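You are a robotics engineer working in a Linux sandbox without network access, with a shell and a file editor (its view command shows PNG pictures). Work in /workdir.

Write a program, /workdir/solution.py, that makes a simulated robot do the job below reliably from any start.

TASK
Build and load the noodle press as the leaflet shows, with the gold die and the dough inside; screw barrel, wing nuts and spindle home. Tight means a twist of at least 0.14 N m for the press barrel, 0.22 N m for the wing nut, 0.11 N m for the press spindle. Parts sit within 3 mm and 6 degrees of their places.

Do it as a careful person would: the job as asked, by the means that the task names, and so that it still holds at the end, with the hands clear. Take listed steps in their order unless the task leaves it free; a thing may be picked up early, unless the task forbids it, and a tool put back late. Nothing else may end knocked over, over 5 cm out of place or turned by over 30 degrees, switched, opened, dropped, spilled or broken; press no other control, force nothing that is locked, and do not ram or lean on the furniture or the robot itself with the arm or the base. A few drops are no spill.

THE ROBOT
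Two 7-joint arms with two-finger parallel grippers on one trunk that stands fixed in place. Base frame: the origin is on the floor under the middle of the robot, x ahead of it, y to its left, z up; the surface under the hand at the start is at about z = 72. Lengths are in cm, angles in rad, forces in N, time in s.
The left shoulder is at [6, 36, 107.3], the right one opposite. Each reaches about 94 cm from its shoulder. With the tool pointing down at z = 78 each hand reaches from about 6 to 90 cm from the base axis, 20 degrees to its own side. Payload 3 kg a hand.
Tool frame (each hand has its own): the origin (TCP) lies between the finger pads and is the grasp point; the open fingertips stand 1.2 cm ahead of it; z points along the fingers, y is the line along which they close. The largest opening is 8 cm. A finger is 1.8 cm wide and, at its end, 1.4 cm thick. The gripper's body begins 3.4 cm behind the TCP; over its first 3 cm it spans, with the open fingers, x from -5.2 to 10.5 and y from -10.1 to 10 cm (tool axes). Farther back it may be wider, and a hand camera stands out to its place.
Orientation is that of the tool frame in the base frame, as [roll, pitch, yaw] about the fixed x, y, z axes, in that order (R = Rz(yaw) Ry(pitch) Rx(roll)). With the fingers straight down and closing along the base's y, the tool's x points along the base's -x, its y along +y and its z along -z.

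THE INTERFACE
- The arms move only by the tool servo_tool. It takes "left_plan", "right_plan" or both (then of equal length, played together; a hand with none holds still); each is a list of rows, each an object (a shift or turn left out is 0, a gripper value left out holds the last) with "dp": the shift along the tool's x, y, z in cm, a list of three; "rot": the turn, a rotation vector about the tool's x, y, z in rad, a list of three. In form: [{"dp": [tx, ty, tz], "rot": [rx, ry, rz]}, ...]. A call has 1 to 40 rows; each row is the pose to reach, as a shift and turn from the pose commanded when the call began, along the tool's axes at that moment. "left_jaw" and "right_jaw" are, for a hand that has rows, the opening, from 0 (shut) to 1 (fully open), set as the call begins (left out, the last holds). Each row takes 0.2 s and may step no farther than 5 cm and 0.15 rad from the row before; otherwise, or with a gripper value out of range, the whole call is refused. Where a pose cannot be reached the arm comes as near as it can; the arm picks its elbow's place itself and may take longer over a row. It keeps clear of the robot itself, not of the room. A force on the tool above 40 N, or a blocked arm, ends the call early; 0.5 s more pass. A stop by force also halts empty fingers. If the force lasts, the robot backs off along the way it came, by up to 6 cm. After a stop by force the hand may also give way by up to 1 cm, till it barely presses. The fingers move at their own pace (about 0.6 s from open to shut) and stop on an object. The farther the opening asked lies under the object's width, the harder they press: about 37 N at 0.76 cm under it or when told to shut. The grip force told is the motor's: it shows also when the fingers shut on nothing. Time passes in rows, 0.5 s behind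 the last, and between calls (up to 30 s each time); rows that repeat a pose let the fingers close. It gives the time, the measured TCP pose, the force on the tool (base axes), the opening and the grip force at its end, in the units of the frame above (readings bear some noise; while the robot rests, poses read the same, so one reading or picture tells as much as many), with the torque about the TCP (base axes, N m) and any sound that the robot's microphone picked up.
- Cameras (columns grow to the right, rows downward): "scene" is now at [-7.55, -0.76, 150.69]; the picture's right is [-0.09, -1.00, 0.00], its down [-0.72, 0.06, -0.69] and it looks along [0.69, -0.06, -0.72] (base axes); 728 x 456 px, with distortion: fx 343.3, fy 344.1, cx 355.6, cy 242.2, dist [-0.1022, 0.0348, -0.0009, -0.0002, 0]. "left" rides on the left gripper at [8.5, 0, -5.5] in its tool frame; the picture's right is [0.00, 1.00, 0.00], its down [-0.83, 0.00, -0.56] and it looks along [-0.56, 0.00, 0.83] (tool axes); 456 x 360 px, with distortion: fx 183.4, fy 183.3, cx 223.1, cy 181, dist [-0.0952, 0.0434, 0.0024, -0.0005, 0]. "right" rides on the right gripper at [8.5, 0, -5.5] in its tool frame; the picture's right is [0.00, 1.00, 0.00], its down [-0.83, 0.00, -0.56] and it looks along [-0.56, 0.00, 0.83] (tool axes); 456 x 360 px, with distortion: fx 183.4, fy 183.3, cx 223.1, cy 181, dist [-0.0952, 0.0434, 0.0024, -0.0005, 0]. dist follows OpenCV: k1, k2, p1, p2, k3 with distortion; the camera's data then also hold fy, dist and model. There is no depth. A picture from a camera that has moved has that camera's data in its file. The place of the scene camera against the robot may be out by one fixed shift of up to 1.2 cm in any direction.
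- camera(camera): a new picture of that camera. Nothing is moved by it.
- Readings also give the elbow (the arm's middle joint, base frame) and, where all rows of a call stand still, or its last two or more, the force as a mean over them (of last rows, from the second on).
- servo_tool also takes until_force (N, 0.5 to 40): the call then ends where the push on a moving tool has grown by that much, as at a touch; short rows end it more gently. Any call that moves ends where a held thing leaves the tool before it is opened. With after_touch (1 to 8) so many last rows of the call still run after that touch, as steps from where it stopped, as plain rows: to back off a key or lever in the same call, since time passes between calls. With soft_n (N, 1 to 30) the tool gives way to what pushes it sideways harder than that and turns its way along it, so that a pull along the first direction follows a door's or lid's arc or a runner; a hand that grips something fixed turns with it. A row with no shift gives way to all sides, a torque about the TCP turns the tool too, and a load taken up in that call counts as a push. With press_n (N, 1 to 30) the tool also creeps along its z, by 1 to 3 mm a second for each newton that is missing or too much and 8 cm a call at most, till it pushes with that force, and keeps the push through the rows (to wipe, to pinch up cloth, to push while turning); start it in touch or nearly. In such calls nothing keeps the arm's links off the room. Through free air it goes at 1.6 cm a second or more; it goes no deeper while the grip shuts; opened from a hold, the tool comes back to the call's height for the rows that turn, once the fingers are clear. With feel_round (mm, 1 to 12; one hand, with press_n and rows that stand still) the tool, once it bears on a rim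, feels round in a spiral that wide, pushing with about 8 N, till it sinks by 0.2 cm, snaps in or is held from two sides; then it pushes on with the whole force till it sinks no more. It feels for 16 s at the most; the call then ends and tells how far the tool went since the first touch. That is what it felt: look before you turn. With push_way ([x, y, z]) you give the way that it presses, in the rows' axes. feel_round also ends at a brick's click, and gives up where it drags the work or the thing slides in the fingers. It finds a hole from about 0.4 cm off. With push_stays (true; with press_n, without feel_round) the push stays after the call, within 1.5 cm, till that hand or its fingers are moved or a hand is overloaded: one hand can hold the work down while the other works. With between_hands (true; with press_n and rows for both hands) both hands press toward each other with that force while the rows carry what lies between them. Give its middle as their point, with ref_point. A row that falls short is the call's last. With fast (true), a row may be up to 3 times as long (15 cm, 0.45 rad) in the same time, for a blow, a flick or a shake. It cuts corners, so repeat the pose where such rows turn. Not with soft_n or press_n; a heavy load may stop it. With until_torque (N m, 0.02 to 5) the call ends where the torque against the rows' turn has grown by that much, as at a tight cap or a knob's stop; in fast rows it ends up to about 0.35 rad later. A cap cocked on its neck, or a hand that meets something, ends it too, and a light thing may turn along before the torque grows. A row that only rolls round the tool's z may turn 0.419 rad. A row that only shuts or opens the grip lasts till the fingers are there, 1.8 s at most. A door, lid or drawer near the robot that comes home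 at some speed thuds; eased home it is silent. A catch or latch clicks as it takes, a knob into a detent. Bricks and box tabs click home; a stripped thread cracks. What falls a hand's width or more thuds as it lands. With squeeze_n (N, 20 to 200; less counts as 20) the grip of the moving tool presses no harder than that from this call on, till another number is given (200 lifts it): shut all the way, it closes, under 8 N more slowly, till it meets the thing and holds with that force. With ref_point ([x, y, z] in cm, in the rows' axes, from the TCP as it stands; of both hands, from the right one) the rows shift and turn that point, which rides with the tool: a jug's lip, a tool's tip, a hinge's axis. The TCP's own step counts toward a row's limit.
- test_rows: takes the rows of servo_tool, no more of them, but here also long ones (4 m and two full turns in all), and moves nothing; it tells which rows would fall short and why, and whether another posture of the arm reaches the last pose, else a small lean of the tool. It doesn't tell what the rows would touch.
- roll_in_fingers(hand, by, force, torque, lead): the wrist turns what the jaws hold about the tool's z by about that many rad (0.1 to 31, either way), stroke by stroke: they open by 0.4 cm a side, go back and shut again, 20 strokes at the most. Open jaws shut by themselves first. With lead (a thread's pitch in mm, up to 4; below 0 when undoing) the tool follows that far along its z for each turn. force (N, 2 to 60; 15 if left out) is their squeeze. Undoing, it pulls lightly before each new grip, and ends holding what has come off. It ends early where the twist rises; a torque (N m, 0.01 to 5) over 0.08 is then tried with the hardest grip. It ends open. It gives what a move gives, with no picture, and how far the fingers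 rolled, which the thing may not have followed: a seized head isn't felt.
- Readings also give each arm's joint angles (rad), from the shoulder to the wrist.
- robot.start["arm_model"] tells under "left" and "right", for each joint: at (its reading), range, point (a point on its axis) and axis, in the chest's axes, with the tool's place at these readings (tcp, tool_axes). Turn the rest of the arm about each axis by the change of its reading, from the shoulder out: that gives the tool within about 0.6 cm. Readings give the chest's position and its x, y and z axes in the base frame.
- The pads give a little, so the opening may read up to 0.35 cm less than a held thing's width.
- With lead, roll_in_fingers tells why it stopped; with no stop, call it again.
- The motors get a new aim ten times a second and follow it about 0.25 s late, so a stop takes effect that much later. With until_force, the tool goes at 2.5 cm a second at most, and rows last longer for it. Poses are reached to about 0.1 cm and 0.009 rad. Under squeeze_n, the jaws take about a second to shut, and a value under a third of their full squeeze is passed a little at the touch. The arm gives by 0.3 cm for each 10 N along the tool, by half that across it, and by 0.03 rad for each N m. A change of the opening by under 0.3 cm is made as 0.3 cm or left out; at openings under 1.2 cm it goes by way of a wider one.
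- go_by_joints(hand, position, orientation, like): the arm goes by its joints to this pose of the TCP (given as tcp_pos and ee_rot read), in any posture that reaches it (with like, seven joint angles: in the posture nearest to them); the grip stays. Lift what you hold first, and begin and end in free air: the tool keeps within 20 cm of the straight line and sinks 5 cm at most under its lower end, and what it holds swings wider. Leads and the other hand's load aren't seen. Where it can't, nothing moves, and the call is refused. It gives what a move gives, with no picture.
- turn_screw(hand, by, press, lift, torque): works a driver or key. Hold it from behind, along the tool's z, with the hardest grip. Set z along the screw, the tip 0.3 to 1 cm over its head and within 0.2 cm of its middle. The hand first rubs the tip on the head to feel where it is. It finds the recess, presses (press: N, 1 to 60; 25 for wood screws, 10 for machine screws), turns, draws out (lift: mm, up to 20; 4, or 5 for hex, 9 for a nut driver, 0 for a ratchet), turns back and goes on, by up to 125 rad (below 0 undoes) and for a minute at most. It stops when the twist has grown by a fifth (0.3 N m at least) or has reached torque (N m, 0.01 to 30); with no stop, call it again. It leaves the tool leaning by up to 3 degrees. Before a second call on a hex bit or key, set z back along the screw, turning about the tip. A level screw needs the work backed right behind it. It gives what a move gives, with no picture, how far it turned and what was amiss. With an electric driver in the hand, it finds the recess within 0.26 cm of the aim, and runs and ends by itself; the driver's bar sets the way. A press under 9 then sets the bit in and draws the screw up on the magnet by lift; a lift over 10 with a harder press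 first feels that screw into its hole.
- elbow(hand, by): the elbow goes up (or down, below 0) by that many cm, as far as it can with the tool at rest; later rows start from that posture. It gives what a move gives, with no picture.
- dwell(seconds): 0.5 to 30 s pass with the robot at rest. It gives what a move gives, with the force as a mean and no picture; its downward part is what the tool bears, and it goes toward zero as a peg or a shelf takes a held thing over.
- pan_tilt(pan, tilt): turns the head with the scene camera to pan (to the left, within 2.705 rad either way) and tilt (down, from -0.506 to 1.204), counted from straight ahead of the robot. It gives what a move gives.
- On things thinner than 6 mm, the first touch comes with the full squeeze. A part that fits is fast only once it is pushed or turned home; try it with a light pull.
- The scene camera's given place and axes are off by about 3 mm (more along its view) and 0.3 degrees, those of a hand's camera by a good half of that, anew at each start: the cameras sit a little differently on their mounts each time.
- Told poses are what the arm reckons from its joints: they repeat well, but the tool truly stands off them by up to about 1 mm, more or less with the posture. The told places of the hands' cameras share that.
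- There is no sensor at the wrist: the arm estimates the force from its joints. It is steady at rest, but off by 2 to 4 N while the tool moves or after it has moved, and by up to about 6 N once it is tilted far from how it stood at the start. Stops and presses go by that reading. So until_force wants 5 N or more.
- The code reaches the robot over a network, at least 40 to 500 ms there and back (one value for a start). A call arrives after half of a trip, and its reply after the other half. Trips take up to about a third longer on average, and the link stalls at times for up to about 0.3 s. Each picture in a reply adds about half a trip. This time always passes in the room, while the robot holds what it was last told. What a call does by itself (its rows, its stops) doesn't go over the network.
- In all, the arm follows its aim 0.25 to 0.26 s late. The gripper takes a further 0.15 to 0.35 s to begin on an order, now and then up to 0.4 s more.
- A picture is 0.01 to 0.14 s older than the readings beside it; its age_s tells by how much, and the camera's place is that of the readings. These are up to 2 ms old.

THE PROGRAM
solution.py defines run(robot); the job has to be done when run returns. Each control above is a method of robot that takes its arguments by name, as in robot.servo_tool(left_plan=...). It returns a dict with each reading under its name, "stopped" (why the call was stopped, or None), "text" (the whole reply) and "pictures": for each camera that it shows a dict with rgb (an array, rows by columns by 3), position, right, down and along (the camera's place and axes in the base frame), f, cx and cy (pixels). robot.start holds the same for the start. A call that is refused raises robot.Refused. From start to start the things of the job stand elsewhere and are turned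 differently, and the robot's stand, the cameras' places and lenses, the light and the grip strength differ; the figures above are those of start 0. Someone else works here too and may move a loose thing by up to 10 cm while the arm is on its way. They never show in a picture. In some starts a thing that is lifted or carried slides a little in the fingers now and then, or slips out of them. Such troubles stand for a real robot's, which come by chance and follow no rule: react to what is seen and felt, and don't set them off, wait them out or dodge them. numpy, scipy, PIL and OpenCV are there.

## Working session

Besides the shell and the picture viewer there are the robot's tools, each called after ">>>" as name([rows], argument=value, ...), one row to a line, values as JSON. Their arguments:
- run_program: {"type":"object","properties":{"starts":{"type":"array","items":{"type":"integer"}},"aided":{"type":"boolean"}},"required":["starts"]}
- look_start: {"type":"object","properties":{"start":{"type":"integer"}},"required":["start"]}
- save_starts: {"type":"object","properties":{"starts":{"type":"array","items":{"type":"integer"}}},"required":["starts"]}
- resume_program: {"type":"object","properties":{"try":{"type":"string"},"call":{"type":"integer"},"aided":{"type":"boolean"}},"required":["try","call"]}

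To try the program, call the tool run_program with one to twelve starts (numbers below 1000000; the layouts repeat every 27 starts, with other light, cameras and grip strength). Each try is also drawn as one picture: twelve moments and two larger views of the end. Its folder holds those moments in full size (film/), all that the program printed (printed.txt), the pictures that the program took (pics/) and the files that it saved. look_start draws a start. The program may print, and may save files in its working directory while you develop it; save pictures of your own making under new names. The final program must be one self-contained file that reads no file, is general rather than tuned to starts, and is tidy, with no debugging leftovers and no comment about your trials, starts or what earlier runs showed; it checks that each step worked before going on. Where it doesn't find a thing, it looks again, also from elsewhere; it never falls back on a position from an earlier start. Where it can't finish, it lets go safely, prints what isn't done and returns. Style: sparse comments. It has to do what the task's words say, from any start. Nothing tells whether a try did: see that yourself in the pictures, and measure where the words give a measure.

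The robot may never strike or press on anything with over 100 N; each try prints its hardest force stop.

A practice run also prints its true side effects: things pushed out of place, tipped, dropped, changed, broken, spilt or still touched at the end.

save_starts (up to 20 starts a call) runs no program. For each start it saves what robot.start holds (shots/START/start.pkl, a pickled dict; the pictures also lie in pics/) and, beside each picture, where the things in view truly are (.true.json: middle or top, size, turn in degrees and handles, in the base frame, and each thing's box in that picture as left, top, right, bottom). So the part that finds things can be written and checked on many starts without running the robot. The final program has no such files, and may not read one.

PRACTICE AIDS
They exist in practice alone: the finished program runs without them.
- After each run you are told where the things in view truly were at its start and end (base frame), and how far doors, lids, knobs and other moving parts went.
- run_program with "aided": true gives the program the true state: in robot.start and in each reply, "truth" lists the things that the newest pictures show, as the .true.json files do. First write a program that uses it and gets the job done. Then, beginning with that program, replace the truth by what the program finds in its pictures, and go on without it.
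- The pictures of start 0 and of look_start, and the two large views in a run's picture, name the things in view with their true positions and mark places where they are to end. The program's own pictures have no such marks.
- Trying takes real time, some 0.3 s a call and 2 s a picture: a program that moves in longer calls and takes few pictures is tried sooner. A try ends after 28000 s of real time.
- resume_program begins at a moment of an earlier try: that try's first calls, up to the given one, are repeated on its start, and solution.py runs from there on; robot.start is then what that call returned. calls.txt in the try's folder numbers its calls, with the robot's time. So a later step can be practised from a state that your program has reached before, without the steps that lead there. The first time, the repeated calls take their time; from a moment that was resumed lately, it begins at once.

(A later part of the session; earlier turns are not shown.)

```bash
cd /workdir && cat src/40_planning.py
```

```text
# ---------------------------------------------------------------- choosing grasps and resting places

FIXED = ('board', 'rails', 'block', 'leaflet', 'stand')
ROUND = ('cup', 'die', 'barrel', 'dough', 'piston', 'spindle')
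BARS = ('bridge', 'yoke')
FLOORS = ('board', 'stand')
PLATE = np.array([10, 5.5])
STAND_LEEWAY = 4.3
STAND_CREEP = 0.13  # how far the stand may turn along when the barrel is tightened
SEAT_HEIGHT = {'cup': 2.8, 'bridge': 7.4, 'die': 8.1, 'barrel': 10.5, 'dough': 10.2, 'piston': 13.3, 'yoke': 16.2,
               'nut': 17.85, 'spindle': 18.0}

# axis: the part's axis along which the fingers close (None: across a round part); rise: the TCP above the anchor
# pinch: one finger goes into the part; frail: the part is only wedged, and not to be carried far
Hold = namedtuple('Hold', 'axis anchor rise width opening use cost pinch frail', defaults=('', 0, False, False))
STANDING_HOLDS = {
    'cup': [Hold(None, (0, 0, 0), 1.0, 5.5, 7.4, 'seat')],
    'bridge': [Hold(Y, (x, 0, 0), 0.6, 5.8, 7.6, '', abs(x)) for x in (0, -2.5, 2.5, -4.5, 4.5)]
    + [Hold(Y, (0, y, 0), 0.65, 1.75, 2.5, 'seat', 0, True) for y in (-2.03, 2.03)],
    'die': [Hold(None, (0, 0, 0), 1.05, 3.6, 5.2, 'seat')],
    'barrel': [Hold(None, (0, 0, 0), 2.3, 4.0, 6.0, 'seat'), Hold(None, (0, 0, 0), 2.8, 5.3, 7.0, '', 9)],
    'dough': [Hold(None, (0, 0, 0), 0.8, 2.78, 4.6, 'seat')],
    'piston': [Hold(None, (0, 0, 0), 1.5, 1.68, 3.6, 'seat'), Hold(None, (0, 0, 0), 0.0, 3.2, 4.8, '', 4)],
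    'yoke': [Hold(Y, (x, 0, 0), 0.8, 3.0, 4.6, 'seat' if abs(x) < 3 else '', abs(x)) for x in (0, -2.5, 2.5, -5, 5, -7, 7)],
    'nut': [Hold(X, (0, 0, 0), 0.85, 3.8, 5.2, 'seat')],
    'spindle': [Hold(None, (0, 0, 2.35), 0.45, 4.2, 6.2, 'seat')],
}
LYING_HOLDS = {
    'cup': [Hold(None, (0, 0, 0.6), 0.2, 5.3, 7.4, 'tip')],
    'bridge': [Hold(Z, (x, 0, -0.3), 2.0, 1.0, 3.0) for x in (-3.5, 3.5)],
    'die': [Hold(None, (0, 0, 0.3), 0.2, 3.6, 5.2, 'tip')],
    'barrel': [Hold(None, (0, 0, 1.2), 0.2, 4.0, 6.2, 'tip')],
    'dough': [Hold(None, (0, 0, 0.4), 0.1, 2.78, 4.6, 'tip')],
    'piston': [Hold(None, (0, 0, 1.0), 0.1, 1.68, 3.8, 'tip'), Hold(None, (0, 0, -0.7), 0.2, 3.2, 4.8, '', 2)],
    'yoke': [Hold(Z, (0, 0, 0), 1.0, 1.2, 3.2)],
    'nut': [Hold(Z, (0, 0, -0.25), 0.0, 1.56, 4.0), Hold(X, (0, 0, 0.75), 0.0, 3.7, 5.2, 'tip', 3, frail=True)],
    'spindle': [Hold(None, (0, 0, 2.45), 0.1, 4.2, 6.2, 'tip', 1), Hold(None, (0, 0, 0.3), 0.4, 1.0, 3.4),
                Hold(Z, (0, 0, 2.35), 1.95, 1.6, 3.8, '', 6)],
}
UPENDED_HOLDS = {
    'cup': [Hold(None, (0, 0, -0.8), 0.2, 5.2, 7.4, 'tip')],
    'barrel': [Hold(None, (0, 0, -2.1), 0.1, 5.3, 7.2, 'tip')],
    'piston': [Hold(None, (0, 0, -0.9), 0.1, 3.2, 4.8, 'tip')],
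    'nut': [Hold(X, (0, 0, 0.55), 0.3, 3.8, 5.2, 'tip')],
    'spindle': [Hold(None, (0, 0, -0.6), 0.0, 1.0, 3.4, 'tip')],
}
Grasp = namedtuple('Grasp', 'hand T hold opening in_hand cost')
Move = namedtuple('Move', 'grasp place cost')


def standing(part):
    return abs(part.up[2]) > 0.7


def upended(part):
    return part.up[2] < -0.7


def on_both_wings(part):
    return bool(part.kind == 'nut' and -0.7 <= part.up[2] < -0.35)


def holds(part):
    return (UPENDED_HOLDS if upended(part) else STANDING_HOLDS if standing(part) else LYING_HOLDS).get(part.kind, [])


def topside(part):
    return part.T[:3, 2] * np.sign(part.up[2]) if standing(part) else Z


def floor_height(points, world, kinds=FLOORS):
    """The height of the table, board or stand base under each point."""
    height = np.full(points.shape[:-1], TABLE)
    for thing in (t for t in world if t.kind in kinds):
        for plate in thing.shape.solids[:1 + (thing.kind == 'rails')]:
            local = carry(plate.to_local @ inv(thing.T), points)
            top = carry(thing.T, plate.corners)[:, 2].max()
            height = np.where((np.abs(local[..., :2]) < plate.half[:2] + 0.1).all(-1), np.maximum(height, top), height)
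    return height


def tip_room(T, opening, shut, world):
    """How far the fingertips stay above the floor, the bars and the rails as they shut."""
    tips = np.concatenate([placed(T, paired(TIPS, o))[..., :3] for o in np.linspace(opening, shut, 3)], -2)
    return (tips[..., 2] - floor_height(tips, world, (*FLOORS, *BARS, 'rails'))).min(-1)


def bulk(hand, T):
    spare, _, arm = posture(hand, T)
    return spare, np.concatenate([placed(T, PALM), arm], -2)


def room(balls, world):
    """Clearance from the things and the table."""
    return np.minimum(clearance(balls, world), (balls[..., 2] - balls[..., 3]).min(-1) - TABLE)


def strain(hand, T, opening, world, shut=None):
    """How awkward each tool pose is; infinite where it is out of reach or touches something, open or while shutting."""
    cost = np.full(len(T), np.inf)
    spare, balls = bulk(hand, T)
    ok = np.flatnonzero(spare > 0)
    if len(ok):
        gap = room(balls[ok], world)
        wide = np.broadcast_to(opening, len(T))[ok]
        fingers = [paired(FINGER, o) for o in ([wide] if shut is None else np.linspace(wide, shut, 3))]
        play = clearance(placed(T[ok], np.concatenate(fingers, -2)), [t for t in world if t.kind != 'board'])
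        cost[ok] = np.where((gap < 0.3) | (play < 0.05), np.inf,
                            5 * (1.5 - gap).clip(0) + 25 * (0.8 - gap).clip(0) + 12 * (0.6 - play).clip(0)
                            + 2 * (2 - spare[ok]).clip(0))
    return cost


def grasp_poses(part, hold, pitches, turn_step, twists=(0,), backs=(0,)):
    """Tool poses for one hold, with the twist of the fingers against the part, the pitch and the shortfall."""
    axis, upward = part.T[:3, 2], topside(part)
    if hold.axis is None and standing(part):
        closings, twists = unit(across(level(np.arange(0, 2 * np.pi - 0.01, turn_step)), upward)), (0,)
    else:
        along = np.cross(Z, axis) if hold.axis is None else part.T[:3, :3] @ hold.axis
        closings = np.outer([1, -1], unit(across(along, upward)))
    index, twist, pitch, back = (a.ravel() for a in np.meshgrid(range(len(closings)), twists, pitches, backs))
    y = np.einsum('nij,nj->ni', turn(np.outer(twist, Z)), closings[index])
    z = np.einsum('nij,nj->ni', turn(y * pitch[:, None]), -unit(across(Z, y)))
    p = carry(part.T, np.array([hold.anchor], float)) + hold.rise * upward - back[:, None] * unit(across(z, Z))
    return pose(p, np.stack([np.cross(y, z), y, z], -1)), twist, pitch, back


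def gripped(part, hold, T, twist):
    """The part's pose once the shutting fingers have squared it up. An upended part's y is counted toward the hand."""
    anchor, axis = carry(part.T, np.array([hold.anchor], float))[0], part.T[:3, 2]
    squared = swing(axis, T[:3, 1] * np.sign(axis @ T[:3, 1])) if hold.axis is Z and part.kind == 'nut' else twist * Z
    held = pose(anchor, turn(squared)) @ pose(-anchor) @ part.T
    x, y, _ = -T[:3, 2] @ held[:3, :3]
    return held @ spin(-np.arctan2(x, y) * (upended(part) and np.hypot(x, y) > 0.1))


def grasps(part, world, hands, use=None, fine=False, most=40):
    """The workable grasps of a part, best first. With use, only those for seating it or for tipping it."""
    found = []
    for hold in holds(part):
        if hold.use != use and (use or hold.pinch):
            continue
        slopes = np.array([28, 35, 42] if upended(part) else [43, 47, 51])
        pitches = np.radians([0] if use == 'seat' else np.r_[-slopes, slopes] if use else np.arange(-50, 51, 2.5 if fine else 12.5))
        twists = np.radians(np.arange(-45, 46, 3)) if fine and part.kind in ('nut', 'spindle') else (0,)
        T, twist, pitch, back = grasp_poses(part, hold, pitches, np.radians(3 if fine else 15), twists,
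                                            (0, 0.5) if fine else (0,))
        opening = np.minimum(hold.opening + 1.5 * np.abs(twist), 8)
        lift = (0.08 - tip_room(T, opening, hold.width, world)).clip(0)
        T[:, 2, 3] += lift
        anchor = carry(part.T, np.array([hold.anchor], float))[0]
        lowest_tip = dot(placed(T, paired(TIPS, hold.width))[..., :3] - anchor, topside(part)).min(-1)
        too_high = (lowest_tip - max(0, hold.rise - 1.1) + 0.3).clip(0)
        base = hold.cost + (4 * np.abs(pitch) + 6 * hold.frail) * (not use) + 14 * np.abs(twist) + 8 * back + 3 * lift + 15 * too_high
        base += 0 if hold.axis is None or standing(part) else 20 * max(0, abs(part.up @ hold.axis) - 0.35)
        for tried in part.tried_grasps:
            base += 7 * (np.abs(T[:, :3, 1] @ tried[:3, 1]) > 0.93) * (T[:, :3, 2] @ tried[:3, 2] > 0.95) * (
                norm(T[:, :3, 3] - tried[:3, 3]) < 1.5)
        keep = np.flatnonzero((too_high < 0.55) & ((use != 'tip' or upended(part)) | (T[:, :3, 2] @ part.T[:3, 2] < 0)))
        for hand in hands:
            cost = base[keep] + strain(hand, T[keep], opening[keep], world, hold.width)
            order = np.argsort(cost)[:min(most, np.isfinite(cost).sum())]
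            if not len(order):
                continue
            way = shifted(T[keep[order], None], np.outer([0, 1.2, 2.5, 5], Z))
            wide = np.repeat(opening[keep[order], None], 4, 1)
            free = np.isfinite(strain(hand, way.reshape(-1, 4, 4), wide.ravel(), world)).reshape(-1, 4)
            free &= clearance(placed(way, PALM), [part]) > 0.1
            free &= hold.pinch | (clearance(placed(way, paired(FINGER, wide)), [part]) > -0.1)
            for i in order[free.all(1)]:
                k = keep[i]
                found.append(Grasp(hand, T[k], hold, opening[k], inv(T[k]) @ gripped(part, hold, T[k], twist[k]), cost[i]))
    return sorted(found, key=lambda g: g.cost)


def any_grasps(part, world):
    found = grasps(part, world, SIDES)
    if not found or found[0].cost > 12:
        found = sorted(found + grasps(part, world, SIDES, fine=True), key=lambda g: g.cost)
    return found


def seats(kind, stand, stud=0.0):
    """The poses in which a part sits right on the stand."""
    turns = np.array([0, np.pi]) if kind in BARS else np.arange(48) * np.pi / 24
    return stand.T @ pose([stud, 0, SEAT_HEIGHT[kind]]) @ spin(turns)


def finished_press(stand):
    return [Thing(kind, seats(kind, stand)[0]) for kind in ('cup', 'bridge', 'barrel', 'yoke')]


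def seat_strain(hand, in_hand, width, targets, world):
    """How awkward it is to bring the held part down to each target, as far as the fingers go."""
    T = targets @ inv(in_hand)
    things = [t for t in world if t.kind not in ('cup', 'die', 'barrel', 'dough', 'piston') or norm(t.p - targets[0, :3, 3]) > 8]
    rise = np.clip(95 - T[0, 2, 3], 1, 9)
    return np.max([strain(hand, shifted(T, h * Z), width + 0.8, things) for h in (0.7, rise / 2, rise)], 0)


def seating_hands(kind, targets, world):
    """The hands that can best seat this kind of part."""
    sample = Thing(kind, targets[0])
    costs = dict.fromkeys(SIDES, np.inf)
    for hold, hand in itertools.product([h for h in STANDING_HOLDS[kind] if h.use == 'seat'], SIDES):
        for T in grasp_poses(sample, hold, [0], np.pi)[0]:
            costs[hand] = min(costs[hand], seat_strain(hand, inv(T) @ sample.T, hold.width, targets, world).min())
    if not np.isfinite(min(costs.values())):
        raise Trouble(f'no hand reaches the place of the {kind}')
    return [hand for hand in SIDES if costs[hand] < min(costs.values()) + 3]


def resting_poses(part, world, up):
    """Where the part could be put down with this axis of its own upward, and a cost for each pose."""
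    headings, R, upright = spin(np.arange(24) * np.pi / 12), turn(swing(up, Z)), up[2] == 1
    R = R if upright else spin(heading(part.T @ pose(R=R.T)))[:3, :3] @ R
    if part.kind == 'spindle' and upright:
        block = next(t for t in world if t.kind == 'block')
        return shifted(headings @ pose(R=R), block.p + 4.0 * Z), np.zeros(24)
    board = next(t for t in world if t.kind == 'board')
    others = [t for t in world if t is not board]
    grid = np.array([(x, y, 0) for x in np.arange(-29, 29.1, 1.45) for y in np.arange(-12.5, 7, 1.3)])
    spots = carry(board.T, grid) - (part.shape.corners @ R.T)[:, 2].min() * Z
    spots = spots[clearance(np.c_[spots, np.full(len(spots), 2.0)][:, None], others) > 0]
    poses = shifted(headings @ pose(R=R), spots[:, None])
    hull = part.shape.hull[::2]
    outline = carry(poses[:, :1] if part.kind in ROUND and upright else poses, hull[(hull @ R.T)[:, 2] < 1.5])
    edge = (board.shape.solids[0].half[:2] - np.abs(carry(inv(board.T), outline))[..., :2]).min((-1, -2))
    gap = clearance(np.concatenate([outline, np.full(outline.shape[:-1] + (1,), 2.4)], -1), others) + 2
    overhang = 3.5 if part.kind in BARS else -0.8
    cost = np.where((gap < 0.4) | (edge < -overhang), np.inf,
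                    3 * (2.4 - gap).clip(0) + 0.4 * (5 - gap) + 2 * (1.5 - edge).clip(0) + 0.3 * (4 - edge).clip(0))
    cost = np.broadcast_to(cost + 0.08 * norm(spots - part.p)[:, None], poses.shape[:2])
    return poses[np.isfinite(cost)], cost[np.isfinite(cost)]


def following_grasps(kind, T, use, world):
    """The grasps for this use on a part resting at T, in the part's frame, with their openings."""
    sample, found = Thing(kind, T), []
    for hold in holds(sample):
        if hold.use == use and hold.anchor[0] == 0:
            G = grasp_poses(sample, hold, np.radians([-47, 47] if use == 'tip' else [0]), np.pi / 2)[0]
            G[:, 2, 3] += (0.08 - tip_room(G, hold.width, hold.width, [t for t in world if t.kind == 'board'])).clip(0)
            found += [(inv(T) @ g, hold.opening) for g in G
                      if use == 'seat' or g[2, 0] > 0 and (upended(sample) or g[:3, 2] @ T[:3, 2] < 0)]
    return found


def place_strain(grasp, poses, world, slants):
    """Tool poses that put the held part down, if need be slanted toward how it was taken, and how awkward each is."""
    cost, best = np.full(len(poses), np.inf), poses.copy()
    level_poses, centre = poses @ inv(grasp.in_hand), poses[:, :3, 3]
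    lean = swing(level_poses[:, :3, 2], -Z)
    for slant in slants:
        T = pose(centre + 0.7 * slant * Z, turn(unit(lean) * slant)) @ pose(-centre) @ level_poses
        drop = (0.03 - tip_room(T, grasp.opening, grasp.hold.width, world)).clip(0)
        T[:, 2, 3] += drop
        here = strain(grasp.hand, T, grasp.opening, world, grasp.hold.width) + 16 * slant + np.where(drop > 0.7, np.inf, 10 * drop)
        best[here < cost], cost = T[here < cost], np.minimum(cost, here)
        if np.min(cost) < 2:
            break
    return best, cost + 3 * norm(lean)


def plan_move(part, world, options, up, follow=None, future=()):
    """The best way to put the part down elsewhere. follow: the hands and the use of the grasp that is to come next."""
    later, upright = [*world, *future], up[2] == 1
    poses, base = resting_poses(part, later, up) if options else ([], None)
    if not len(poses):
        return None
    nexts = list(itertools.product(follow[0], following_grasps(part.kind, poses[0], follow[1], world))) if follow else []
    if nexts:
        near = np.any([posture(hand, poses @ G)[0] > 0.5 for hand, (G, _) in nexts], 0)
        poses, base = poses[near], base[near]
    slants = (0, 0.13, 0.26) if upright and part.kind != 'spindle' or up @ part.up < 0.5 and not upright else (0,)
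    best, tried, after = None, [], np.full(len(poses), np.nan if nexts else 0.0)
    for grasp in options:
        if not len(poses) or len(tried) >= 10 or best and (grasp.cost > best.cost - 4 or len(tried) >= 4):
            break
        if any(g.hand == grasp.hand and g.hold is grasp.hold and g.T[2, :3] @ grasp.T[2, :3] > 0.995
               and (part.kind in ROUND and standing(part) or g.T[:3, 1] @ grasp.T[:3, 1] > 0.9) for g in tried):
            continue
        tried.append(grasp)
        spare, roll, _ = posture(grasp.hand, poses @ inv(grasp.in_hand))
        cost = grasp.cost + base + 0.8 * np.abs(roll - posture(grasp.hand, grasp.T)[1])
        if grasp.hold.frail:
            cost += (2.5 if upright else 0.3) * (norm(poses[:, :3, 3] - part.p) - 1.5).clip(0) + 3 * max(0, TABLE_EDGE + 5.5 - part.p[0])
        order = np.flatnonzero(spare > -1)[np.argsort(cost[spare > -1])][:1500]
        for batch in np.split(order, range(150, len(order), 300)):
            if not len(batch) or best and cost[batch[0]] > best.cost - 4:
                break
            new = batch[np.isnan(after[batch])]
            if len(new):
                after[new] = np.min([strain(hand, poses[new] @ G, opening, later) for hand, (G, opening) in nexts], 0)
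            batch = batch[np.isfinite(after[batch])]
            if len(batch):
                T, total = place_strain(grasp, poses[batch], world, slants)
                total += cost[batch] + after[batch]
                if total.min() < (best.cost if best else np.inf):
                    best = Move(grasp, T[total.argmin()], total.min())
    return best


def plan_step(part, world, hands, targets, future=(), leeway=0):
    """The next thing to do with a part: a grasp to seat it (no place), or a move that brings that nearer."""
    if part.up[2] > 0.997 - 0.0003 * leeway and targets is not None:
        for grasp in grasps(part, world, hands, 'seat')[:12]:
            if grasp.cost < 22 + leeway and np.isfinite(seat_strain(grasp.hand, grasp.in_hand, grasp.hold.width, targets, world)).any():
                return Move(grasp, None, grasp.cost)
    if part.kind in BARS and part.up[2] <= 0.7:
        return None
    if part.kind == 'spindle':
        hands = ['right' if next(t for t in world if t.kind == 'block').p[1] < 0 else 'left']
    if part.up[2] > 0.7:
        ups, use = [Z], 'seat'
    else:
        up, use = (Y, 'tip') if upended(part) else (Z, 'seat')
        move = plan_move(part, world, grasps(part, world, SIDES, 'tip'), up, (hands, use), future)
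        if move and move.cost < 30 + leeway:
            return move
        ups, use = [np.array([0.34, 0.94 * np.sign(part.up[1]), 0])] * on_both_wings(part) + [-Z if upended(part) else part.up], 'tip'
    options = any_grasps(part, world)
    moves = (plan_move(part, world, options, up, (next_hands, use), future) for up in ups for next_hands in (hands, list(SIDES)))
    return next(filter(None, moves), None)


def stand_strain(stand):
    """How hard it is for the right hand to work over the stand's middle, and for either hand over its studs."""
    def spare(hand, x, z):
        return posture(hand, tool(carry(stand.T @ spin(np.array([0, -STAND_CREEP])), np.array([[x, 0, z]]))[:, 0], 0.0))[0]

    studs = min(np.max([spare(hand, x, 21) for hand in SIDES], 0).min() for x in (-POST, POST))
    return 25 * max(0, 1.0 - spare('right', 0, 23.5)[0]) + 25 * max(0, 0.45 - studs) + 200 * is_propped(stand.T)


def is_propped(T):
    return T[2, 2] < np.cos(0.025)


def tipped(T, end, angle):
    """The stand's pose with this end raised."""
    edge = pose([-end * PLATE[0], 0, 0])
    return T @ edge @ pose(R=turn(np.multiply.outer(-end * angle, Y))) @ inv(edge)


def levelled(T, home):
    return pose([*T[:2, 3], home[2, 3]]) @ spin(heading(T))


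def displacement(T, home):
    """How far the stand is from its home, as a share of what is allowed."""
    turned = wrap(heading(T) - heading(home), np.pi) - STAND_CREEP / 2
    return max(norm((T - home)[:3, 3]) / STAND_LEEWAY, abs(turned) / 0.33)


def slides(start, end, steps):
    """The stand's poses while one post is lifted and drawn along each step; its other end trails on the board."""
    post, trail = carry(start, np.array([[end * POST, 0, 0], [-end * PLATE[0], 0, 0]]))
    poses = []
    for share in np.arange(25) / 24:
        ahead = unit(post + share * steps - trail)
        trail = post + share * steps - (POST + PLATE[0]) * ahead
        poses.append(pose(trail + PLATE[0] * ahead) @ spin(np.arctan2(end * ahead[:, 1], end * ahead[:, 0])))
    return np.stack(poses, 1)


def plan_shift(press, home, world, part, may_clear):
    """Plans to slide the stand so that it is in reach and the part can be grasped. Also tells what lies in its way."""
    stand, board = press[0], next(t for t in world if t.kind == 'board')
    others = [t for t in world if t not in (*press, board)]
    lasting = [t for t in others if t is part or t.kind in (*FIXED, 'ribbon die') or not may_clear]
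    options = grasps(part, [board] + [t for t in lasting if t is not part], SIDES, fine=True, most=700) if part else []
    balls, base = np.array([bulk(g.hand, g.T)[1] for g in options]), np.array([g.cost for g in options])

    def gaps(poses, half=PLATE):
        return np.array([(np.abs(carry(inv(poses), carry(t.T, t.shape.hull))[..., :2]) - half).max(-1).min() for t in others])

    def misplacement(T):
        astray = displacement(T, home) - 1
        return stand_strain(Thing('stand', T)) + ((astray > 0) * 6 if part else 3 * astray + (astray > 0) * 30 * (1 + astray))

    def hindrance(T):
        gap = clearance(balls, [Thing(t.kind, T @ inv(stand.T) @ t.T) for t in press]) if options else np.zeros(0)
        return np.min(base + 10 * (1.8 - gap).clip(0) + 40 * (1 - gap).clip(0), initial=99) if part else 0

    best, least, first_gaps = None, misplacement(stand.T) + hindrance(stand.T) - 3, gaps(stand.T)
    steps = np.array([(x, y, 0) for x in range(-16, 17, 2) for y in range(-28, 29) if y % 2 == 0 or abs(x) + abs(y) < 10], float)
    for end in (-1, 1):
        T = tool(carry(stand.T, np.array([[end * POST, 0, 15.2]]))[0], np.arange(24) * np.pi / 12)
        costs, hand = min(((strain(hand, T, 3.2, others) + np.abs(posture(hand, T)[1] + 0.8) * 0.3, hand) for hand in SIDES),
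                          key=lambda g: g[0].min())
        grasp = Grasp(hand, T[costs.argmin()], None, 3.2, inv(T[costs.argmin()]) @ stand.T, 0)
        if end * stand.up[0] > 0.02 or not np.isfinite(costs.min()):
            continue
        pulls = steps[end * steps @ stand.T[:3, 0] > (3.5 if is_propped(stand.T) else -1)]
        efforts = np.minimum(np.abs(pulls) @ [1.2, 0.4, 0], 4 + 0.2 * norm(pulls))
        for effort, way in sorted(zip(efforts, slides(levelled(stand.T, home), end, pulls)), key=lambda w: w[0]):
            corners = carry(inv(board.T) @ way[-1], stand.shape.solids[0].corners)[:, :2]
            if (np.abs(corners) > board.shape.solids[0].half[:2] + [5, 1]).any() or posture(hand, way @ inv(grasp.in_hand))[0].min() < 0.3:
                continue
            cost = effort + misplacement(way[-1])
            if cost >= least:
                continue
            margin = 1.2 + 0.02 * norm(way[-1, :3, 3] - stand.p) + 1.5 * norm(rotvec(way[-1] @ inv(stand.T)))
            passed = gaps(way[3::3]) < np.minimum(margin, first_gaps - 0.1)
            under_the_end = gaps(way[-1] @ pose(end * POST * X), PLATE - [POST, 0]) < margin
            in_the_way = list(itertools.compress(others, passed | under_the_end))
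            cost += sum(np.inf if t in lasting else 5 + 3 * (t.kind in BARS) for t in in_the_way)
            cost += hindrance(way[-1]) if cost + min(base, default=0) < least else np.inf
            if cost < least:
                best, least = (Move(grasp, way, cost), in_the_way), cost
    return best


def drag_path(hand, hole, board):
    """The shifts that draw a hole toward the hand's shoulder; from behind the board they first go round its end."""
    along, behind, _ = carry(inv(board.T), hole[None])[0]
    half, path = board.shape.solids[0].half, np.zeros((1, 3))
    if behind > half[1] - 1 and abs(along) < half[0] + 12:
        corner = [SIDES[hand] * (half[0] + 14) - along, max(0, half[1] + 1.9 - behind), 0]
        path = np.linspace(0, board.T[:3, :3] @ corner, 12)
    return np.vstack([path, path[-1] + np.outer([2, 4, 6, 8], unit(across([6, -36 * SIDES[hand], 0] - hole - path[-1], Z)))])


def plan_drag(bar, world):
    """Plans to draw a bar nearer with a fingertip in one of its end holes. Returns the hand and the tool's poses."""
    best, least = None, np.inf
    board = next(t for t in world if t.kind == 'board')
    yaw, slope, side = (a.ravel() for a in np.meshgrid(np.arange(24) * np.pi / 12, np.arange(0.4, 0.9, 0.1), (-0.3, 0, 0.3)))
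    for hand, hole in itertools.product(SIDES, carry(bar.T, np.array([[-POST, 0, 0.55], [POST, 0, 0.55]]))):
        path = drag_path(hand, hole, board)
        inward = np.arctan2(-36 * SIDES[hand] - hole[1], 6 - hole[0])
        start = tool(hole, yaw, np.cross(Z, level(inward + side)) * slope[:, None])
        tips = placed(start, paired(TIPS, 0.0))[..., :3]
        heights = np.sort(tips[..., 2], 1)
        start[:, :3, 3] += hole - tips[np.arange(len(tips)), tips[..., 2].argmin(1)]
        cost = sum(strain(hand, shifted(start, step), 0.0, world) for step in (*path, 4 * Z)) / len(path)
        cost += 10 * (0.7 - heights[:, 1] + heights[:, 0]).clip(0) + 3 * slope + 0.1 * norm(path[-1]) + (path[1] @ (bar.p - hole) > 0) * 9
        cost += 30 * (0.3 - clearance(np.c_[hole + path, np.full(len(path), 1.9)], [t for t in world if t is not board])).clip(0)
        if cost.min() < least:
            best, least = (hand, shifted(start[cost.argmin()], path)), cost.min()
    return best
```

```bash
cd /workdir && cat src/60_hand.py src/80_steps.py
```

```text
# ---------------------------------------------------------------- moving one hand

def bearing(hand, T, roll):
    """A tool pose as place, lean and yaw, with the yaw counted so that the last joint stays in its range."""
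    lean = swing(-Z, T[:3, 2])
    expected = np.arctan2(T[1, 3] + 36 * SIDES[hand], T[0, 3] - 6) - SIDES[hand] * roll
    yaw = expected + wrap(heading(turn(-lean) @ T[:3, :3] @ DOWN) - expected)
    return np.r_[T[:3, 3], lean, yaw]


def row_count(a, b, step, angle=0.135):
    d = b - a
    turning = (norm(d[3:]) + 0.15 * min(norm(d[3:6]), abs(d[6]))) / (2.9 if norm(d[:6]) < 1e-9 else 1)
    return int(np.ceil(max(norm(d[:3]) / step, turning / angle) - 1e-9))


def leg(a, b, step, angle=0.135):
    rows = np.linspace(a, b, row_count(a, b, step, angle) + 1)[1:]
    return tool(rows[:, :3], rows[:, 6], rows[:, 3:6]) if len(rows) else np.zeros((0, 4, 4))


def routes(a, b, loaded):
    """Ways from a to b: up, across and down, the lowest first. A load may go round by the front or the side."""
    far = norm((a - b)[:2]) > 6
    low = max(min(a[2], b[2]), 0 if loaded else 82) if far else max(a[2], b[2])
    tops = [(np.r_[a[:2], max(a[2], h), a[3:]], np.r_[b[:2], max(b[2], h), b[3:]], h)
            for h in [low] + [h for h in (78, 80, 84, 88, 92, 95, 98, 101, 105) if h > low + 1]]
    lanes = [[(x, y) for y in ys] for x in (67, 62) for ys in ([a[1]], [b[1]], [a[1], b[1]])]
    lanes += [[(x, a[1] + dy) for x in xs] for dy in (-14, -7, 7, 14) for xs in ([a[0]], [a[0], 64]) if a[0] > 70 and b[2] < 85]
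    for lane, (start, end, height) in itertools.product([[]] + lanes * (loaded and bool(far)), tops):
        lengths = np.cumsum(norm(np.diff([a[:2], *lane, b[:2]], axis=0)))
        in_passing = np.hypot(lengths[-1], end[2] - start[2]) / 4.6 * 0.11 + 0.15
        extra = np.eye(7)[6] * (b - a - np.clip(b - a, -in_passing, in_passing))
        for first, last in [(start + extra, end), (start, end - extra)] * int(abs(extra[6]) > 0.3) + [(start, end)]:
            corners = [np.r_[xy, height, (first + (last - first) * s / lengths[-1])[3:]] for xy, s in zip(lane, lengths)]
            yield [a, start, first, *corners, last, end, b]
    for start, end, _ in tops:
        yield [a, start, np.r_[min(60, a[0], b[0]), (start + end)[1:3] / 2, 0, 0, 0, (a[6] + b[6]) / 2], end, b]


def hazard(way, world):
    """How bad it would be if the load fell on this way: from high up, among things or near the edge of the reach."""
    p = np.vstack([np.linspace(a[:3], b[:3], row_count(a, b, 4.6) + 1) for a, b in zip(way, way[1:]) if norm(b - a) > 0.01] + [way[0][:3]])
    below = np.c_[p[:, :2], np.tile([TABLE + 1, 3.5], (len(p), 1))]
    awkward = (clearance(below[:, None], [t for t in world if t.kind != 'board']) < 0) | (abs(p[:, 0] - 72) > 13)
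    return (p[:, 2] - TABLE + 3) @ (1 + 2 * awkward)


class Hand:
    def __init__(self, cell, name):
        self.cell, self.name, self.lens = cell, name, Lens()
        self.load = self.grasp = None
        self.parked = False

    def reading(self, key):
        return self.cell.reply[f'{self.name}_{key}']

    @property
    def T(self):
        return pose(self.reading('tcp_pos'), Rotation.from_euler('xyz', self.reading('ee_rot')).as_matrix())

    @property
    def p(self):
        return self.T[:3, 3]

    @property
    def opening(self):
        return self.reading('opening')

    @property
    def roll(self):
        return self.reading('joint angles')[6]

    @property
    def yaw(self):
        return bearing(self.name, self.T, self.roll)[6]

    @property
    def twist(self):
        """The torque against a clockwise turn."""
        return self.reading('ft_torque')[2]

    @property
    def held(self):
        return Thing(self.load.kind, self.T @ self.load.T)

    def look(self):
        picture = self.cell.robot.camera(camera=self.name)['pictures'][self.name]
        return View(picture, self.T, self.opening, self.lens)

    def feels_load(self):
        return self.opening > self.grasp.hold.width - 0.75 and (self.load.kind == 'dough' or self.reading('grasp_force') > 1)

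    def check_hold(self):
        if self.load and not self.feels_load():
            raise Trouble(f'the {self.load.kind} slipped in the fingers')

    def send(self, shifts, turns, jaw=None, **options):
        """Plays rows given in the tool's axes. Returns why the call stopped, if it did."""
        options[f'{self.name}_plan'] = [{'dp': list(map(float, d)), 'rot': list(map(float, w))} for d, w in zip(shifts, turns)]
        if jaw is not None:
            options[f'{self.name}_jaw'] = float(np.clip(jaw / 8, 0, 1))
        self.parked = False
        self.cell.reply = self.cell.robot.servo_tool(**options)
        return self.cell.reply['stopped']

    def play(self, poses, jaw=None, **options):
        """Goes through poses of the base frame."""
        while len(poses):
            rows = inv(self.T) @ poses[:40]
            turns = rotvec(rows)
            count = next((i for i in range(1, len(rows)) if norm(turns[i]) > 2.95), len(rows))
            stopped = self.send(rows[:count, :3, 3], turns[:count], jaw, **options)
            if stopped:
                return stopped
            poses, jaw = poses[count:], None
            if len(poses):
                poses = np.concatenate([self.between(poses[0], 4.6)[:-1], poses])
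        return None

    def between(self, goal, step, angle=0.135):
        start = self.T
        d, w = goal[:3, 3] - start[:3, 3], rotvec(goal @ inv(start))
        rolls_only = norm(d) < 0.3 and norm(across(w, start[:3, 2])) < 0.02 and norm(w) > 0.3
        count = int(np.ceil(max(norm(d) / step, norm(w) / (0.145 if rolls_only else angle), 1)))
        share = np.arange(1, count + 1)[:, None] / count
        return pose(start[:3, 3] + share * d, turn(share * w) @ start[:3, :3])

    def line(self, goal, step=3.0, jaw=None, **options):
        return self.play(self.between(goal, step), jaw, **options)

    def settle(self, goal, within=0.06):
        """Goes to a near pose and takes out what the joints' friction leaves."""
        for _ in range(3):
            if norm((self.p - goal[:3, 3])[:2]) < within and abs(self.p[2] - goal[2, 3]) < 0.15 \
                    and norm(rotvec(goal @ inv(self.T))) < within / 10:
                break
            self.line(goal, 1.5)

    def touch_down(self, goal, force=6.0, step=0.3):
        """Sinks toward the pose, slowly at the end; true if something was met on the way."""
        drag = np.clip(-self.reading('contact_force')[2], 0, 6)
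        poses = self.between(goal, step)
        if self.p[2] > goal[2, 3] + 1:
            poses = np.concatenate([self.between(shifted(goal, 0.6 * Z), step), shifted(goal, np.outer([0.4, 0.25, 0.12, 0], Z))])
        stopped = self.play(poses, until_force=float(force + drag)) or ''
        if 'blocked' in stopped:
            raise Trouble('the arm was blocked')
        return 'force' in stopped

    def feel_round(self, width):
        """Feels for a hole under the load; true if the load sank or is held from two sides."""
        still = np.zeros((3, 3))
        return 'sank' in (self.send(still, still, press_n=6, feel_round=width, push_way=list(map(float, -self.T[2, :3]))) or '')

    def rise(self, height, jaw=None):
        self.line(shifted(self.T, height * Z), 2.5, jaw)

    def set_jaw(self, opening, **options):
        self.send(np.zeros((2, 3)), np.zeros((2, 3)), opening, **options)

    def wait(self):
        self.cell.reply = self.cell.robot.dwell(seconds=0.5)

    def gaps(self, poses, world, jaw):
        spare, balls = bulk(self.name, poses)
        extra = np.vstack([paired(FINGER, opening) for opening in (self.opening, jaw) if opening is not None])
        if self.load:
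            hull = carry(self.load.T, self.load.shape.hull)
            extra = np.vstack([extra, np.c_[hull, np.full(len(hull), 0.3)]])
        gap = room(balls, world)
        return spare, gap, np.minimum(gap, room(placed(poses, extra), world))

    def route(self, goal, world, jaw=None):
        a, b = bearing(self.name, self.T, self.roll), bearing(self.name, goal, posture(self.name, goal)[1])
        ends = self.gaps(np.array([self.T, goal]), world, jaw)
        best, best_margin = None, -np.inf
        ways = routes(a, b, self.load is not None)
        for way in sorted(ways, key=lambda w: hazard(w, world)) if self.load else ways:
            parts = [leg(p, q, 1.4, 0.09) for p, q in zip(way, way[1:])]
            poses = np.concatenate([goal[None], *parts])
            spare, bulk_gap, gap = self.gaps(poses, world, jaw)
            crossing = slice(1 + len(parts[0]), len(poses) - len(parts[-1]))
            short_hop = norm(a[:3] - b[:3]) < 8 and norm((a - b)[:2]) < 2 and norm((a - b)[3:]) < 0.2
            wanted = min(1.3, ends[2].min() - 0.3) if short_hop else 1.3
            margin = min(gap[crossing].min(initial=9) - wanted, bulk_gap.min() - min(0.5, ends[1].min() - 0.3),
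                         (spare.min() - min(0, ends[0].min())) / 2 + 0.5)
            if margin > best_margin:
                best, best_margin = way, margin
            if margin >= 0:
                break
        if best_margin < -1.0:
            raise Trouble('no free way for the hand')
        steps = [2.5] + [4.0 if self.load else 4.6] * (len(best) - 3) + [3.0]
        legs = [rows for rows in map(leg, best, best[1:], steps) if len(rows)] or [goal[None]]
        if self.load:  # a repeated row keeps the arm from cutting the corner
            legs = [np.concatenate([rows, rows[-1:]]) for rows in legs[:-1]] + legs[-1:]
        return np.concatenate(legs)

    def go(self, goal, jaw=None):
        """Travels to the pose around everything that is known."""
        self.cell.make_way(self)
        for attempt in range(3):
            if attempt == 2 or self.is_wound_up():
                self.unwind()
            stopped = self.play(self.route(goal, self.cell.obstacles(), jaw), jaw)
            self.check_hold()
            if stopped and 'left the tool' not in stopped:
                raise Trouble(f'the arm was stopped: {stopped}')
            if norm(self.p - goal[:3, 3]) < 1 and norm(rotvec(goal @ inv(self.T))) < 0.06 and not self.is_wound_up():
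                return self.lift_elbow()
        raise Trouble('the arm did not get there')

    def lift_elbow(self):
        """Keeps the elbow at the top, where the model of the arm has it."""
        joints = self.reading('joint angles')
        if abs(np.sin(joints[1]) * np.sin(joints[2])) > 0.24:
            self.cell.reply = self.cell.robot.elbow(hand=self.name, by=30)
            note('elbow', self.name, joints[2], None, self.reading('joint angles')[2])

    def is_wound_up(self):
        joints = self.reading('joint angles')
        return abs(joints[2]) > 1.5 or abs(joints[4]) > 2.5

    def unwind(self):
        """Takes up the arm's usual posture, well away from the work."""
        note('unwind', self.name, 0, None, self.reading('joint angles'))
        self.draw_back(52, 36, 104)
        self.cell.reply = self.cell.robot.go_by_joints(
            hand=self.name, position=list(self.reading('tcp_pos')), orientation=list(self.reading('ee_rot')),
            like=[0, -0.2, 0, 2.4, 0, 1, float(posture(self.name, self.T)[1])])

    def draw_back(self, x, outward, z):
        side = SIDES[self.name]
        yaw = np.clip(side * self.yaw, -1.7, 2.9) * side
        self.play(self.route(tool([x, -outward * side, z], yaw), self.cell.obstacles()))

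    def park(self):
        self.draw_back(38, 47, 101)
        self.parked = True


# ---------------------------------------------------------------- the steps of the leaflet

DESCENTS = {
    'cup': Descent(0.4, 0.6, -0.3, 0), 'bridge': Descent(11.7, 0.6, -0.3, 3), 'die': Descent(0.6, 0.35, 0.1, 3),
    'barrel': Descent(1.1, 0.9, 0.2, 0), 'dough': Descent(4.8, 4.2, 3.8, 0), 'piston': Descent(1.6, 0.9, 0.25, 0),
    'yoke': Descent(2.7, 0.5, -0.3, 3), 'nut': Descent(1.5, 1.1, 0.4, 5), 'spindle': Descent(2.0, 1.4, 0.45, 4)}
# turn, travel: how far the part turns and sinks at the least; rise: the TCP above it; opening, jaw: to wind back and to drive it
Thread = namedtuple('Thread', 'tight turn travel rise opening jaw pace options')
THREADS = {
    'barrel': Thread(0.14, 18, 0.2, 2.75, 5.0, 0, 0.3, dict(squeeze_n=FIRM_GRIP, until_torque=0.55)),
    'nut': Thread(0.22, 44, 0.7, 0.42, 4.7, 1.9, 0.4, dict(squeeze_n=FIRM_GRIP, until_torque=0.8)),
    'spindle': Thread(0.11, 28, 0.6, 2.7, 5.2, 0, 0.25, dict(squeeze_n=LIGHT_GRIP, until_torque=0.5, press_n=3))}
TWIST_MARGIN = 0.25
# the half-open fingers drive a nut's wings like a fork: the wings' lag behind them as a stroke begins and ends
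FORK_LAG = (0.25, 0.66)


def sweep(hand, p, opening, world):
    """The widest range of yaws in which the hand can turn about the vertical through p, from its anticlockwise end."""
    side = SIDES[hand.name]
    yaws = np.sort(np.arctan2(p[1] + 36 * side, p[0] - 6) - side * np.linspace(*ROLL_RANGE, 108))[::-1]
    cost = strain(hand.name, tool(p, yaws), opening, world)
    runs = [list(run) for free, run in itertools.groupby(range(len(yaws)), lambda i: cost[i] < cost.min() + 14) if free]
    if not runs:
        raise Trouble('the hand cannot turn over the press')
    longest = max(runs, key=len)
    return yaws[longest[0]], yaws[longest[-1]]


def choose_seat(cell, hand, stud):
    kind = hand.load.kind
    targets = seats(kind, cell.stand, stud)
    T = targets @ inv(hand.load.T)
    cost = seat_strain(hand.name, hand.load.T, hand.grasp.hold.width, targets, cell.obstacles())
    roll = posture(hand.name, T)[1]
    if kind in ('nut', 'spindle'):
        cost += 3 * SIDES[hand.name] * roll
    else:
        cost += 0.5 * np.abs(roll - hand.roll)
    if not np.isfinite(cost.min()):
        raise Trouble(f'the {kind} cannot be brought to its place')
    return cost.argmin()


def seat(cell, hand, stud):
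    """Carries the held part over its place, measures both there and lowers it. Returns the pose of the seat."""
    kind, choice = hand.load.kind, choose_seat(cell, hand, stud)
    descent = DESCENTS[kind]

    def goal():
        return seats(kind, cell.stand, stud)[choice] @ inv(hand.load.T)

    if kind == 'yoke':  # once over the stand, it hides it
        hand.go(shifted(goal(), (descent.rim + 2) * Z - 11 * X))
        if not cell.follow_stand([hand.look()], [hand.held], 0.5, 0.25):
            raise Lost('the stand is not where it was')
    for attempt in range(4):
        expected = goal()
        hand.go(shifted(expected, (descent.rim + 2) * Z))
        view = hand.look()
        if not cell.follow_load(hand, view):
            raise Trouble(f'the {kind} is not in the fingers as it was taken')
        if not cell.follow_stand([view], [hand.held]):
            raise Lost('the stand is not where it was')
        if (attempt or norm((goal() - expected)[:3, 3]) < 0.35) and lower(hand, goal() @ hand.load.T, descent):
            return goal() @ hand.load.T
    raise Lost(f'the {kind} did not go into its place')


def twirl(hand, angle, pace, jaw=None, at=None, **options):
    """Turns the hand clockwise about its own axis, once the fingers have moved and it stands at the point."""
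    waits = 2 * (jaw is not None or at is not None)
    angles = np.r_[np.zeros(waits), np.linspace(0, angle, int(np.ceil(abs(angle) / pace)) + 1)[1:]]
    shift = np.zeros(3) if at is None else carry(inv(hand.T), at[None])[0]
    return hand.send([shift] * len(angles), np.outer(angles, Z), jaw, **options) if len(angles) else None


def wind_back(hand, point, yaw, opening):
    twirl(hand, hand.yaw - yaw, 0.4, opening, point)
    hand.settle(tool(point, yaw), 0.13)


def resists(hand, twist):
    """Grips and turns on in small steps; true once the part stands against this twist."""
    hand.set_jaw(0)
    before = -np.inf
    for _ in range(7):
        twirl(hand, 0.03, 0.1)
        note('more', 'screw', hand.twist, None, hand.opening, hand.reading('grasp_force'), twist)
        if hand.twist > twist or min(hand.twist, before) > twist - 0.09:
            return True
        before = hand.twist
    return False


def start_thread(cell, hand, nut):
    """Turns the nut by the tips of its wings with a light push, so that the thread takes."""
    last = sweep(hand, nut.p + 0.3 * Z, THREADS['nut'].opening, cell.obstacles(nut))[1]
    twirl(hand, max(hand.yaw - last - 0.3, 0), 0.4, press_n=4, squeeze_n=LIGHT_GRIP)
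    nut.T = pose(nut.p) @ spin(hand.yaw + np.pi / 2)


def screw(cell, hand, part):
    """Turns the part stroke by stroke; true once it is tight."""
    thread, forked = THREADS[part.kind], part.kind == 'nut'
    first, last = sweep(hand, part.p + thread.rise * Z, thread.opening, cell.obstacles(part))
    note('sweep', part.kind, first, None, last)
    turned, idle = 0.0, [0.0]
    while turned < 1.7 * thread.turn:
        centre = part.p + (thread.rise + thread.travel * max(0, 1 - turned / thread.turn)) * Z
        start = first - (first - heading(part.T) + FORK_LAG[0]) % np.pi * forked
        wind_back(hand, centre, start, thread.opening)
        tight = thread.tight + TWIST_MARGIN + np.median(idle)
        if turned > thread.turn and resists(hand, tight):
            return True
        stopped = twirl(hand, hand.yaw - last - 0.22, thread.pace, thread.jaw, **thread.options)
        note('stroke', part.kind, turned, None, hand.twist, hand.opening, hand.reading('grasp_force'), (stopped or '')[15:60], hand.p - part.p, hand.reading('contact_force'))
        turned += max(start - hand.yaw - np.ptp(FORK_LAG) * forked, 1)
        part.T = pose(part.p) @ spin(hand.yaw + FORK_LAG[1])
        if not stopped:
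            idle.append(hand.twist)
        elif 'torque' in stopped and resists(hand, tight):
            return True
    return False


STEPS = [('cup', 0), ('bridge', 0), ('die', 0), ('barrel', 0), ('dough', 0), ('piston', 0), ('yoke', 0),
         ('nut', -POST), ('nut', POST), ('spindle', 0)]


def is_near(part, place, height):
    off = part.p - place
    return norm(off[:2]) < (0.2 if part.kind == 'cup' else 0.35) and abs(off[2]) < height and part.up[2] > 0.99


def sits_right(cell, part, views):
    cell.follow_stand(views)
    if part.kind == 'dough':
        return cell.dough_is_in(views)
    turns = np.outer([-0.35, 0.35], np.eye(6)[5]) * (part.kind in THREADS)
    thing = best_fit(part, turns, views, cell.obstacles(part), [0.3, 0.3, 0.2, 0.03, 0.03, 0.2]).thing
    note('seated', part.kind, rating(thing, views, []), thing, thing.p - part.p)
    return rating(thing, views, []) > (0.68 if part.kind == 'die' else 0.35) and is_near(thing, part.p, 0.3)


def reach_for(cell, part, stud):
    """Brings a hand down around a part that is on its thread."""
    world, thread = cell.obstacles(part), THREADS[part.kind]
    hand = cell.hands[seating_hands(part.kind, seats(part.kind, cell.stand, stud), world)[0]]
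    centre = part.p + (thread.rise + thread.travel) * Z
    goal = tool(centre, np.mean(sweep(hand, centre, thread.opening, world)))
    hand.go(shifted(goal, 5 * Z), thread.opening + 0.6)
    if hand.touch_down(goal, 9, 0.4):
        raise Trouble(f'the fingers did not get down beside the {part.kind}')
    return hand


def install(cell, kind, stud):
    place = seats(kind, cell.stand, stud)[0]
    part = next((t for t in cell.built + cell.loose if t.kind == kind and is_near(t, place[:3, 3], 0.55)), None)
    if part is None:
        hand = bring(cell, kind, stud)
        part, hand.load = Thing(kind, seat(cell, hand, stud)), None
        cell.built.append(part)
        if kind == 'nut':
            start_thread(cell, hand, part)
    else:
        if part in cell.loose:
            cell.loose.remove(part)
            cell.built.append(part)
        part.T = place @ spin((heading(part.T) - heading(place)) * (kind == 'nut'))
        if kind not in THREADS:
            return
        hand = reach_for(cell, part, stud)
    tight = kind not in THREADS or screw(cell, hand, part)
    hand.set_jaw(THREADS[kind].opening if kind in THREADS else min(hand.grasp.hold.width + 1.0, hand.grasp.hold.opening))
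    hand.rise(6)
    if not (sits_right(cell, part, [hand.look()]) or sits_right(cell, part, cell.look_at(part.p + Z, 2, [hand.name]))):
        cell.built.remove(part)
        cell.look_for(hand, Thing(kind, shifted(part.T, (5 if kind == 'dough' else 1.5) * Z)))
        raise Trouble(f'the {kind} is not in its place')
    if not tight:
        raise Trouble(f'the {kind} is not tight')


def set_aside(cell, hand):
    grasp = hand.grasp
    taken = Thing(hand.load.kind, grasp.T @ grasp.in_hand)
    move = plan_move(taken, cell.obstacles(), [grasp], Z if taken.up[2] > 0.7 else taken.up)
    put_down(cell, hand, move.place if move else grasp.T)


def recover(cell, thoroughly):
    """Leaves the hands empty and in free air, and finds out where things are now."""
    for hand in cell.hands.values():
        if hand.load and still_holds(cell, hand):
            set_aside(cell, hand)
        elif hand.load:
            part, hand.load = hand.held, None
            hand.set_jaw(hand.grasp.opening)
            hand.rise(np.clip(part.p[2] + 9 - hand.p[2], 3, 9) if part.p[2] < 85 else 2)
            cell.look_for(hand, part)
        elif not hand.parked:
            if hand.reading('grasp_force') > 1:
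                hand.set_jaw(hand.opening + 1)
            hand.rise(np.clip(98 - hand.p[2], 0, 5))
    if thoroughly:
        cell.survey()


def persist(cell, name, action, attempts):
    """Tries a step until it works; false if it will not."""
    lost = False
    for attempt in range(attempts):
        try:
            if attempt:
                recover(cell, lost or attempt % 4 == 3)
            action()
            return True
        except (Trouble, cell.robot.Refused) as trouble:
            print(f'{name}: {trouble}')
            lost = isinstance(trouble, Lost)
    return False


def withdraw(cell):
    for hand in cell.hands.values():
        try:
            if hand.load:
                hand.touch_down(shifted(hand.T, (TABLE + 1.5 - hand.p[2]) * Z), 8, 0.5)
                release(hand, hand.grasp.opening)
            if not hand.parked:
                hand.park()
        except (Trouble, cell.robot.Refused) as trouble:
            print(f'the {hand.name} hand could not withdraw: {trouble}')


def run(robot):
    cell = Cell(robot)
    to_do = list(STEPS)
    if any(persist(cell, 'preparation', lambda: prepare(cell, fetching), 8) for fetching in (True, False)):
        while to_do and persist(cell, to_do[0][0], lambda: install(cell, *to_do[0]), 13):
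            to_do.pop(0)
    withdraw(cell)
    print('Not done: ' + ', '.join(kind for kind, _ in to_do) if to_do else 'The press is built and loaded.')
```

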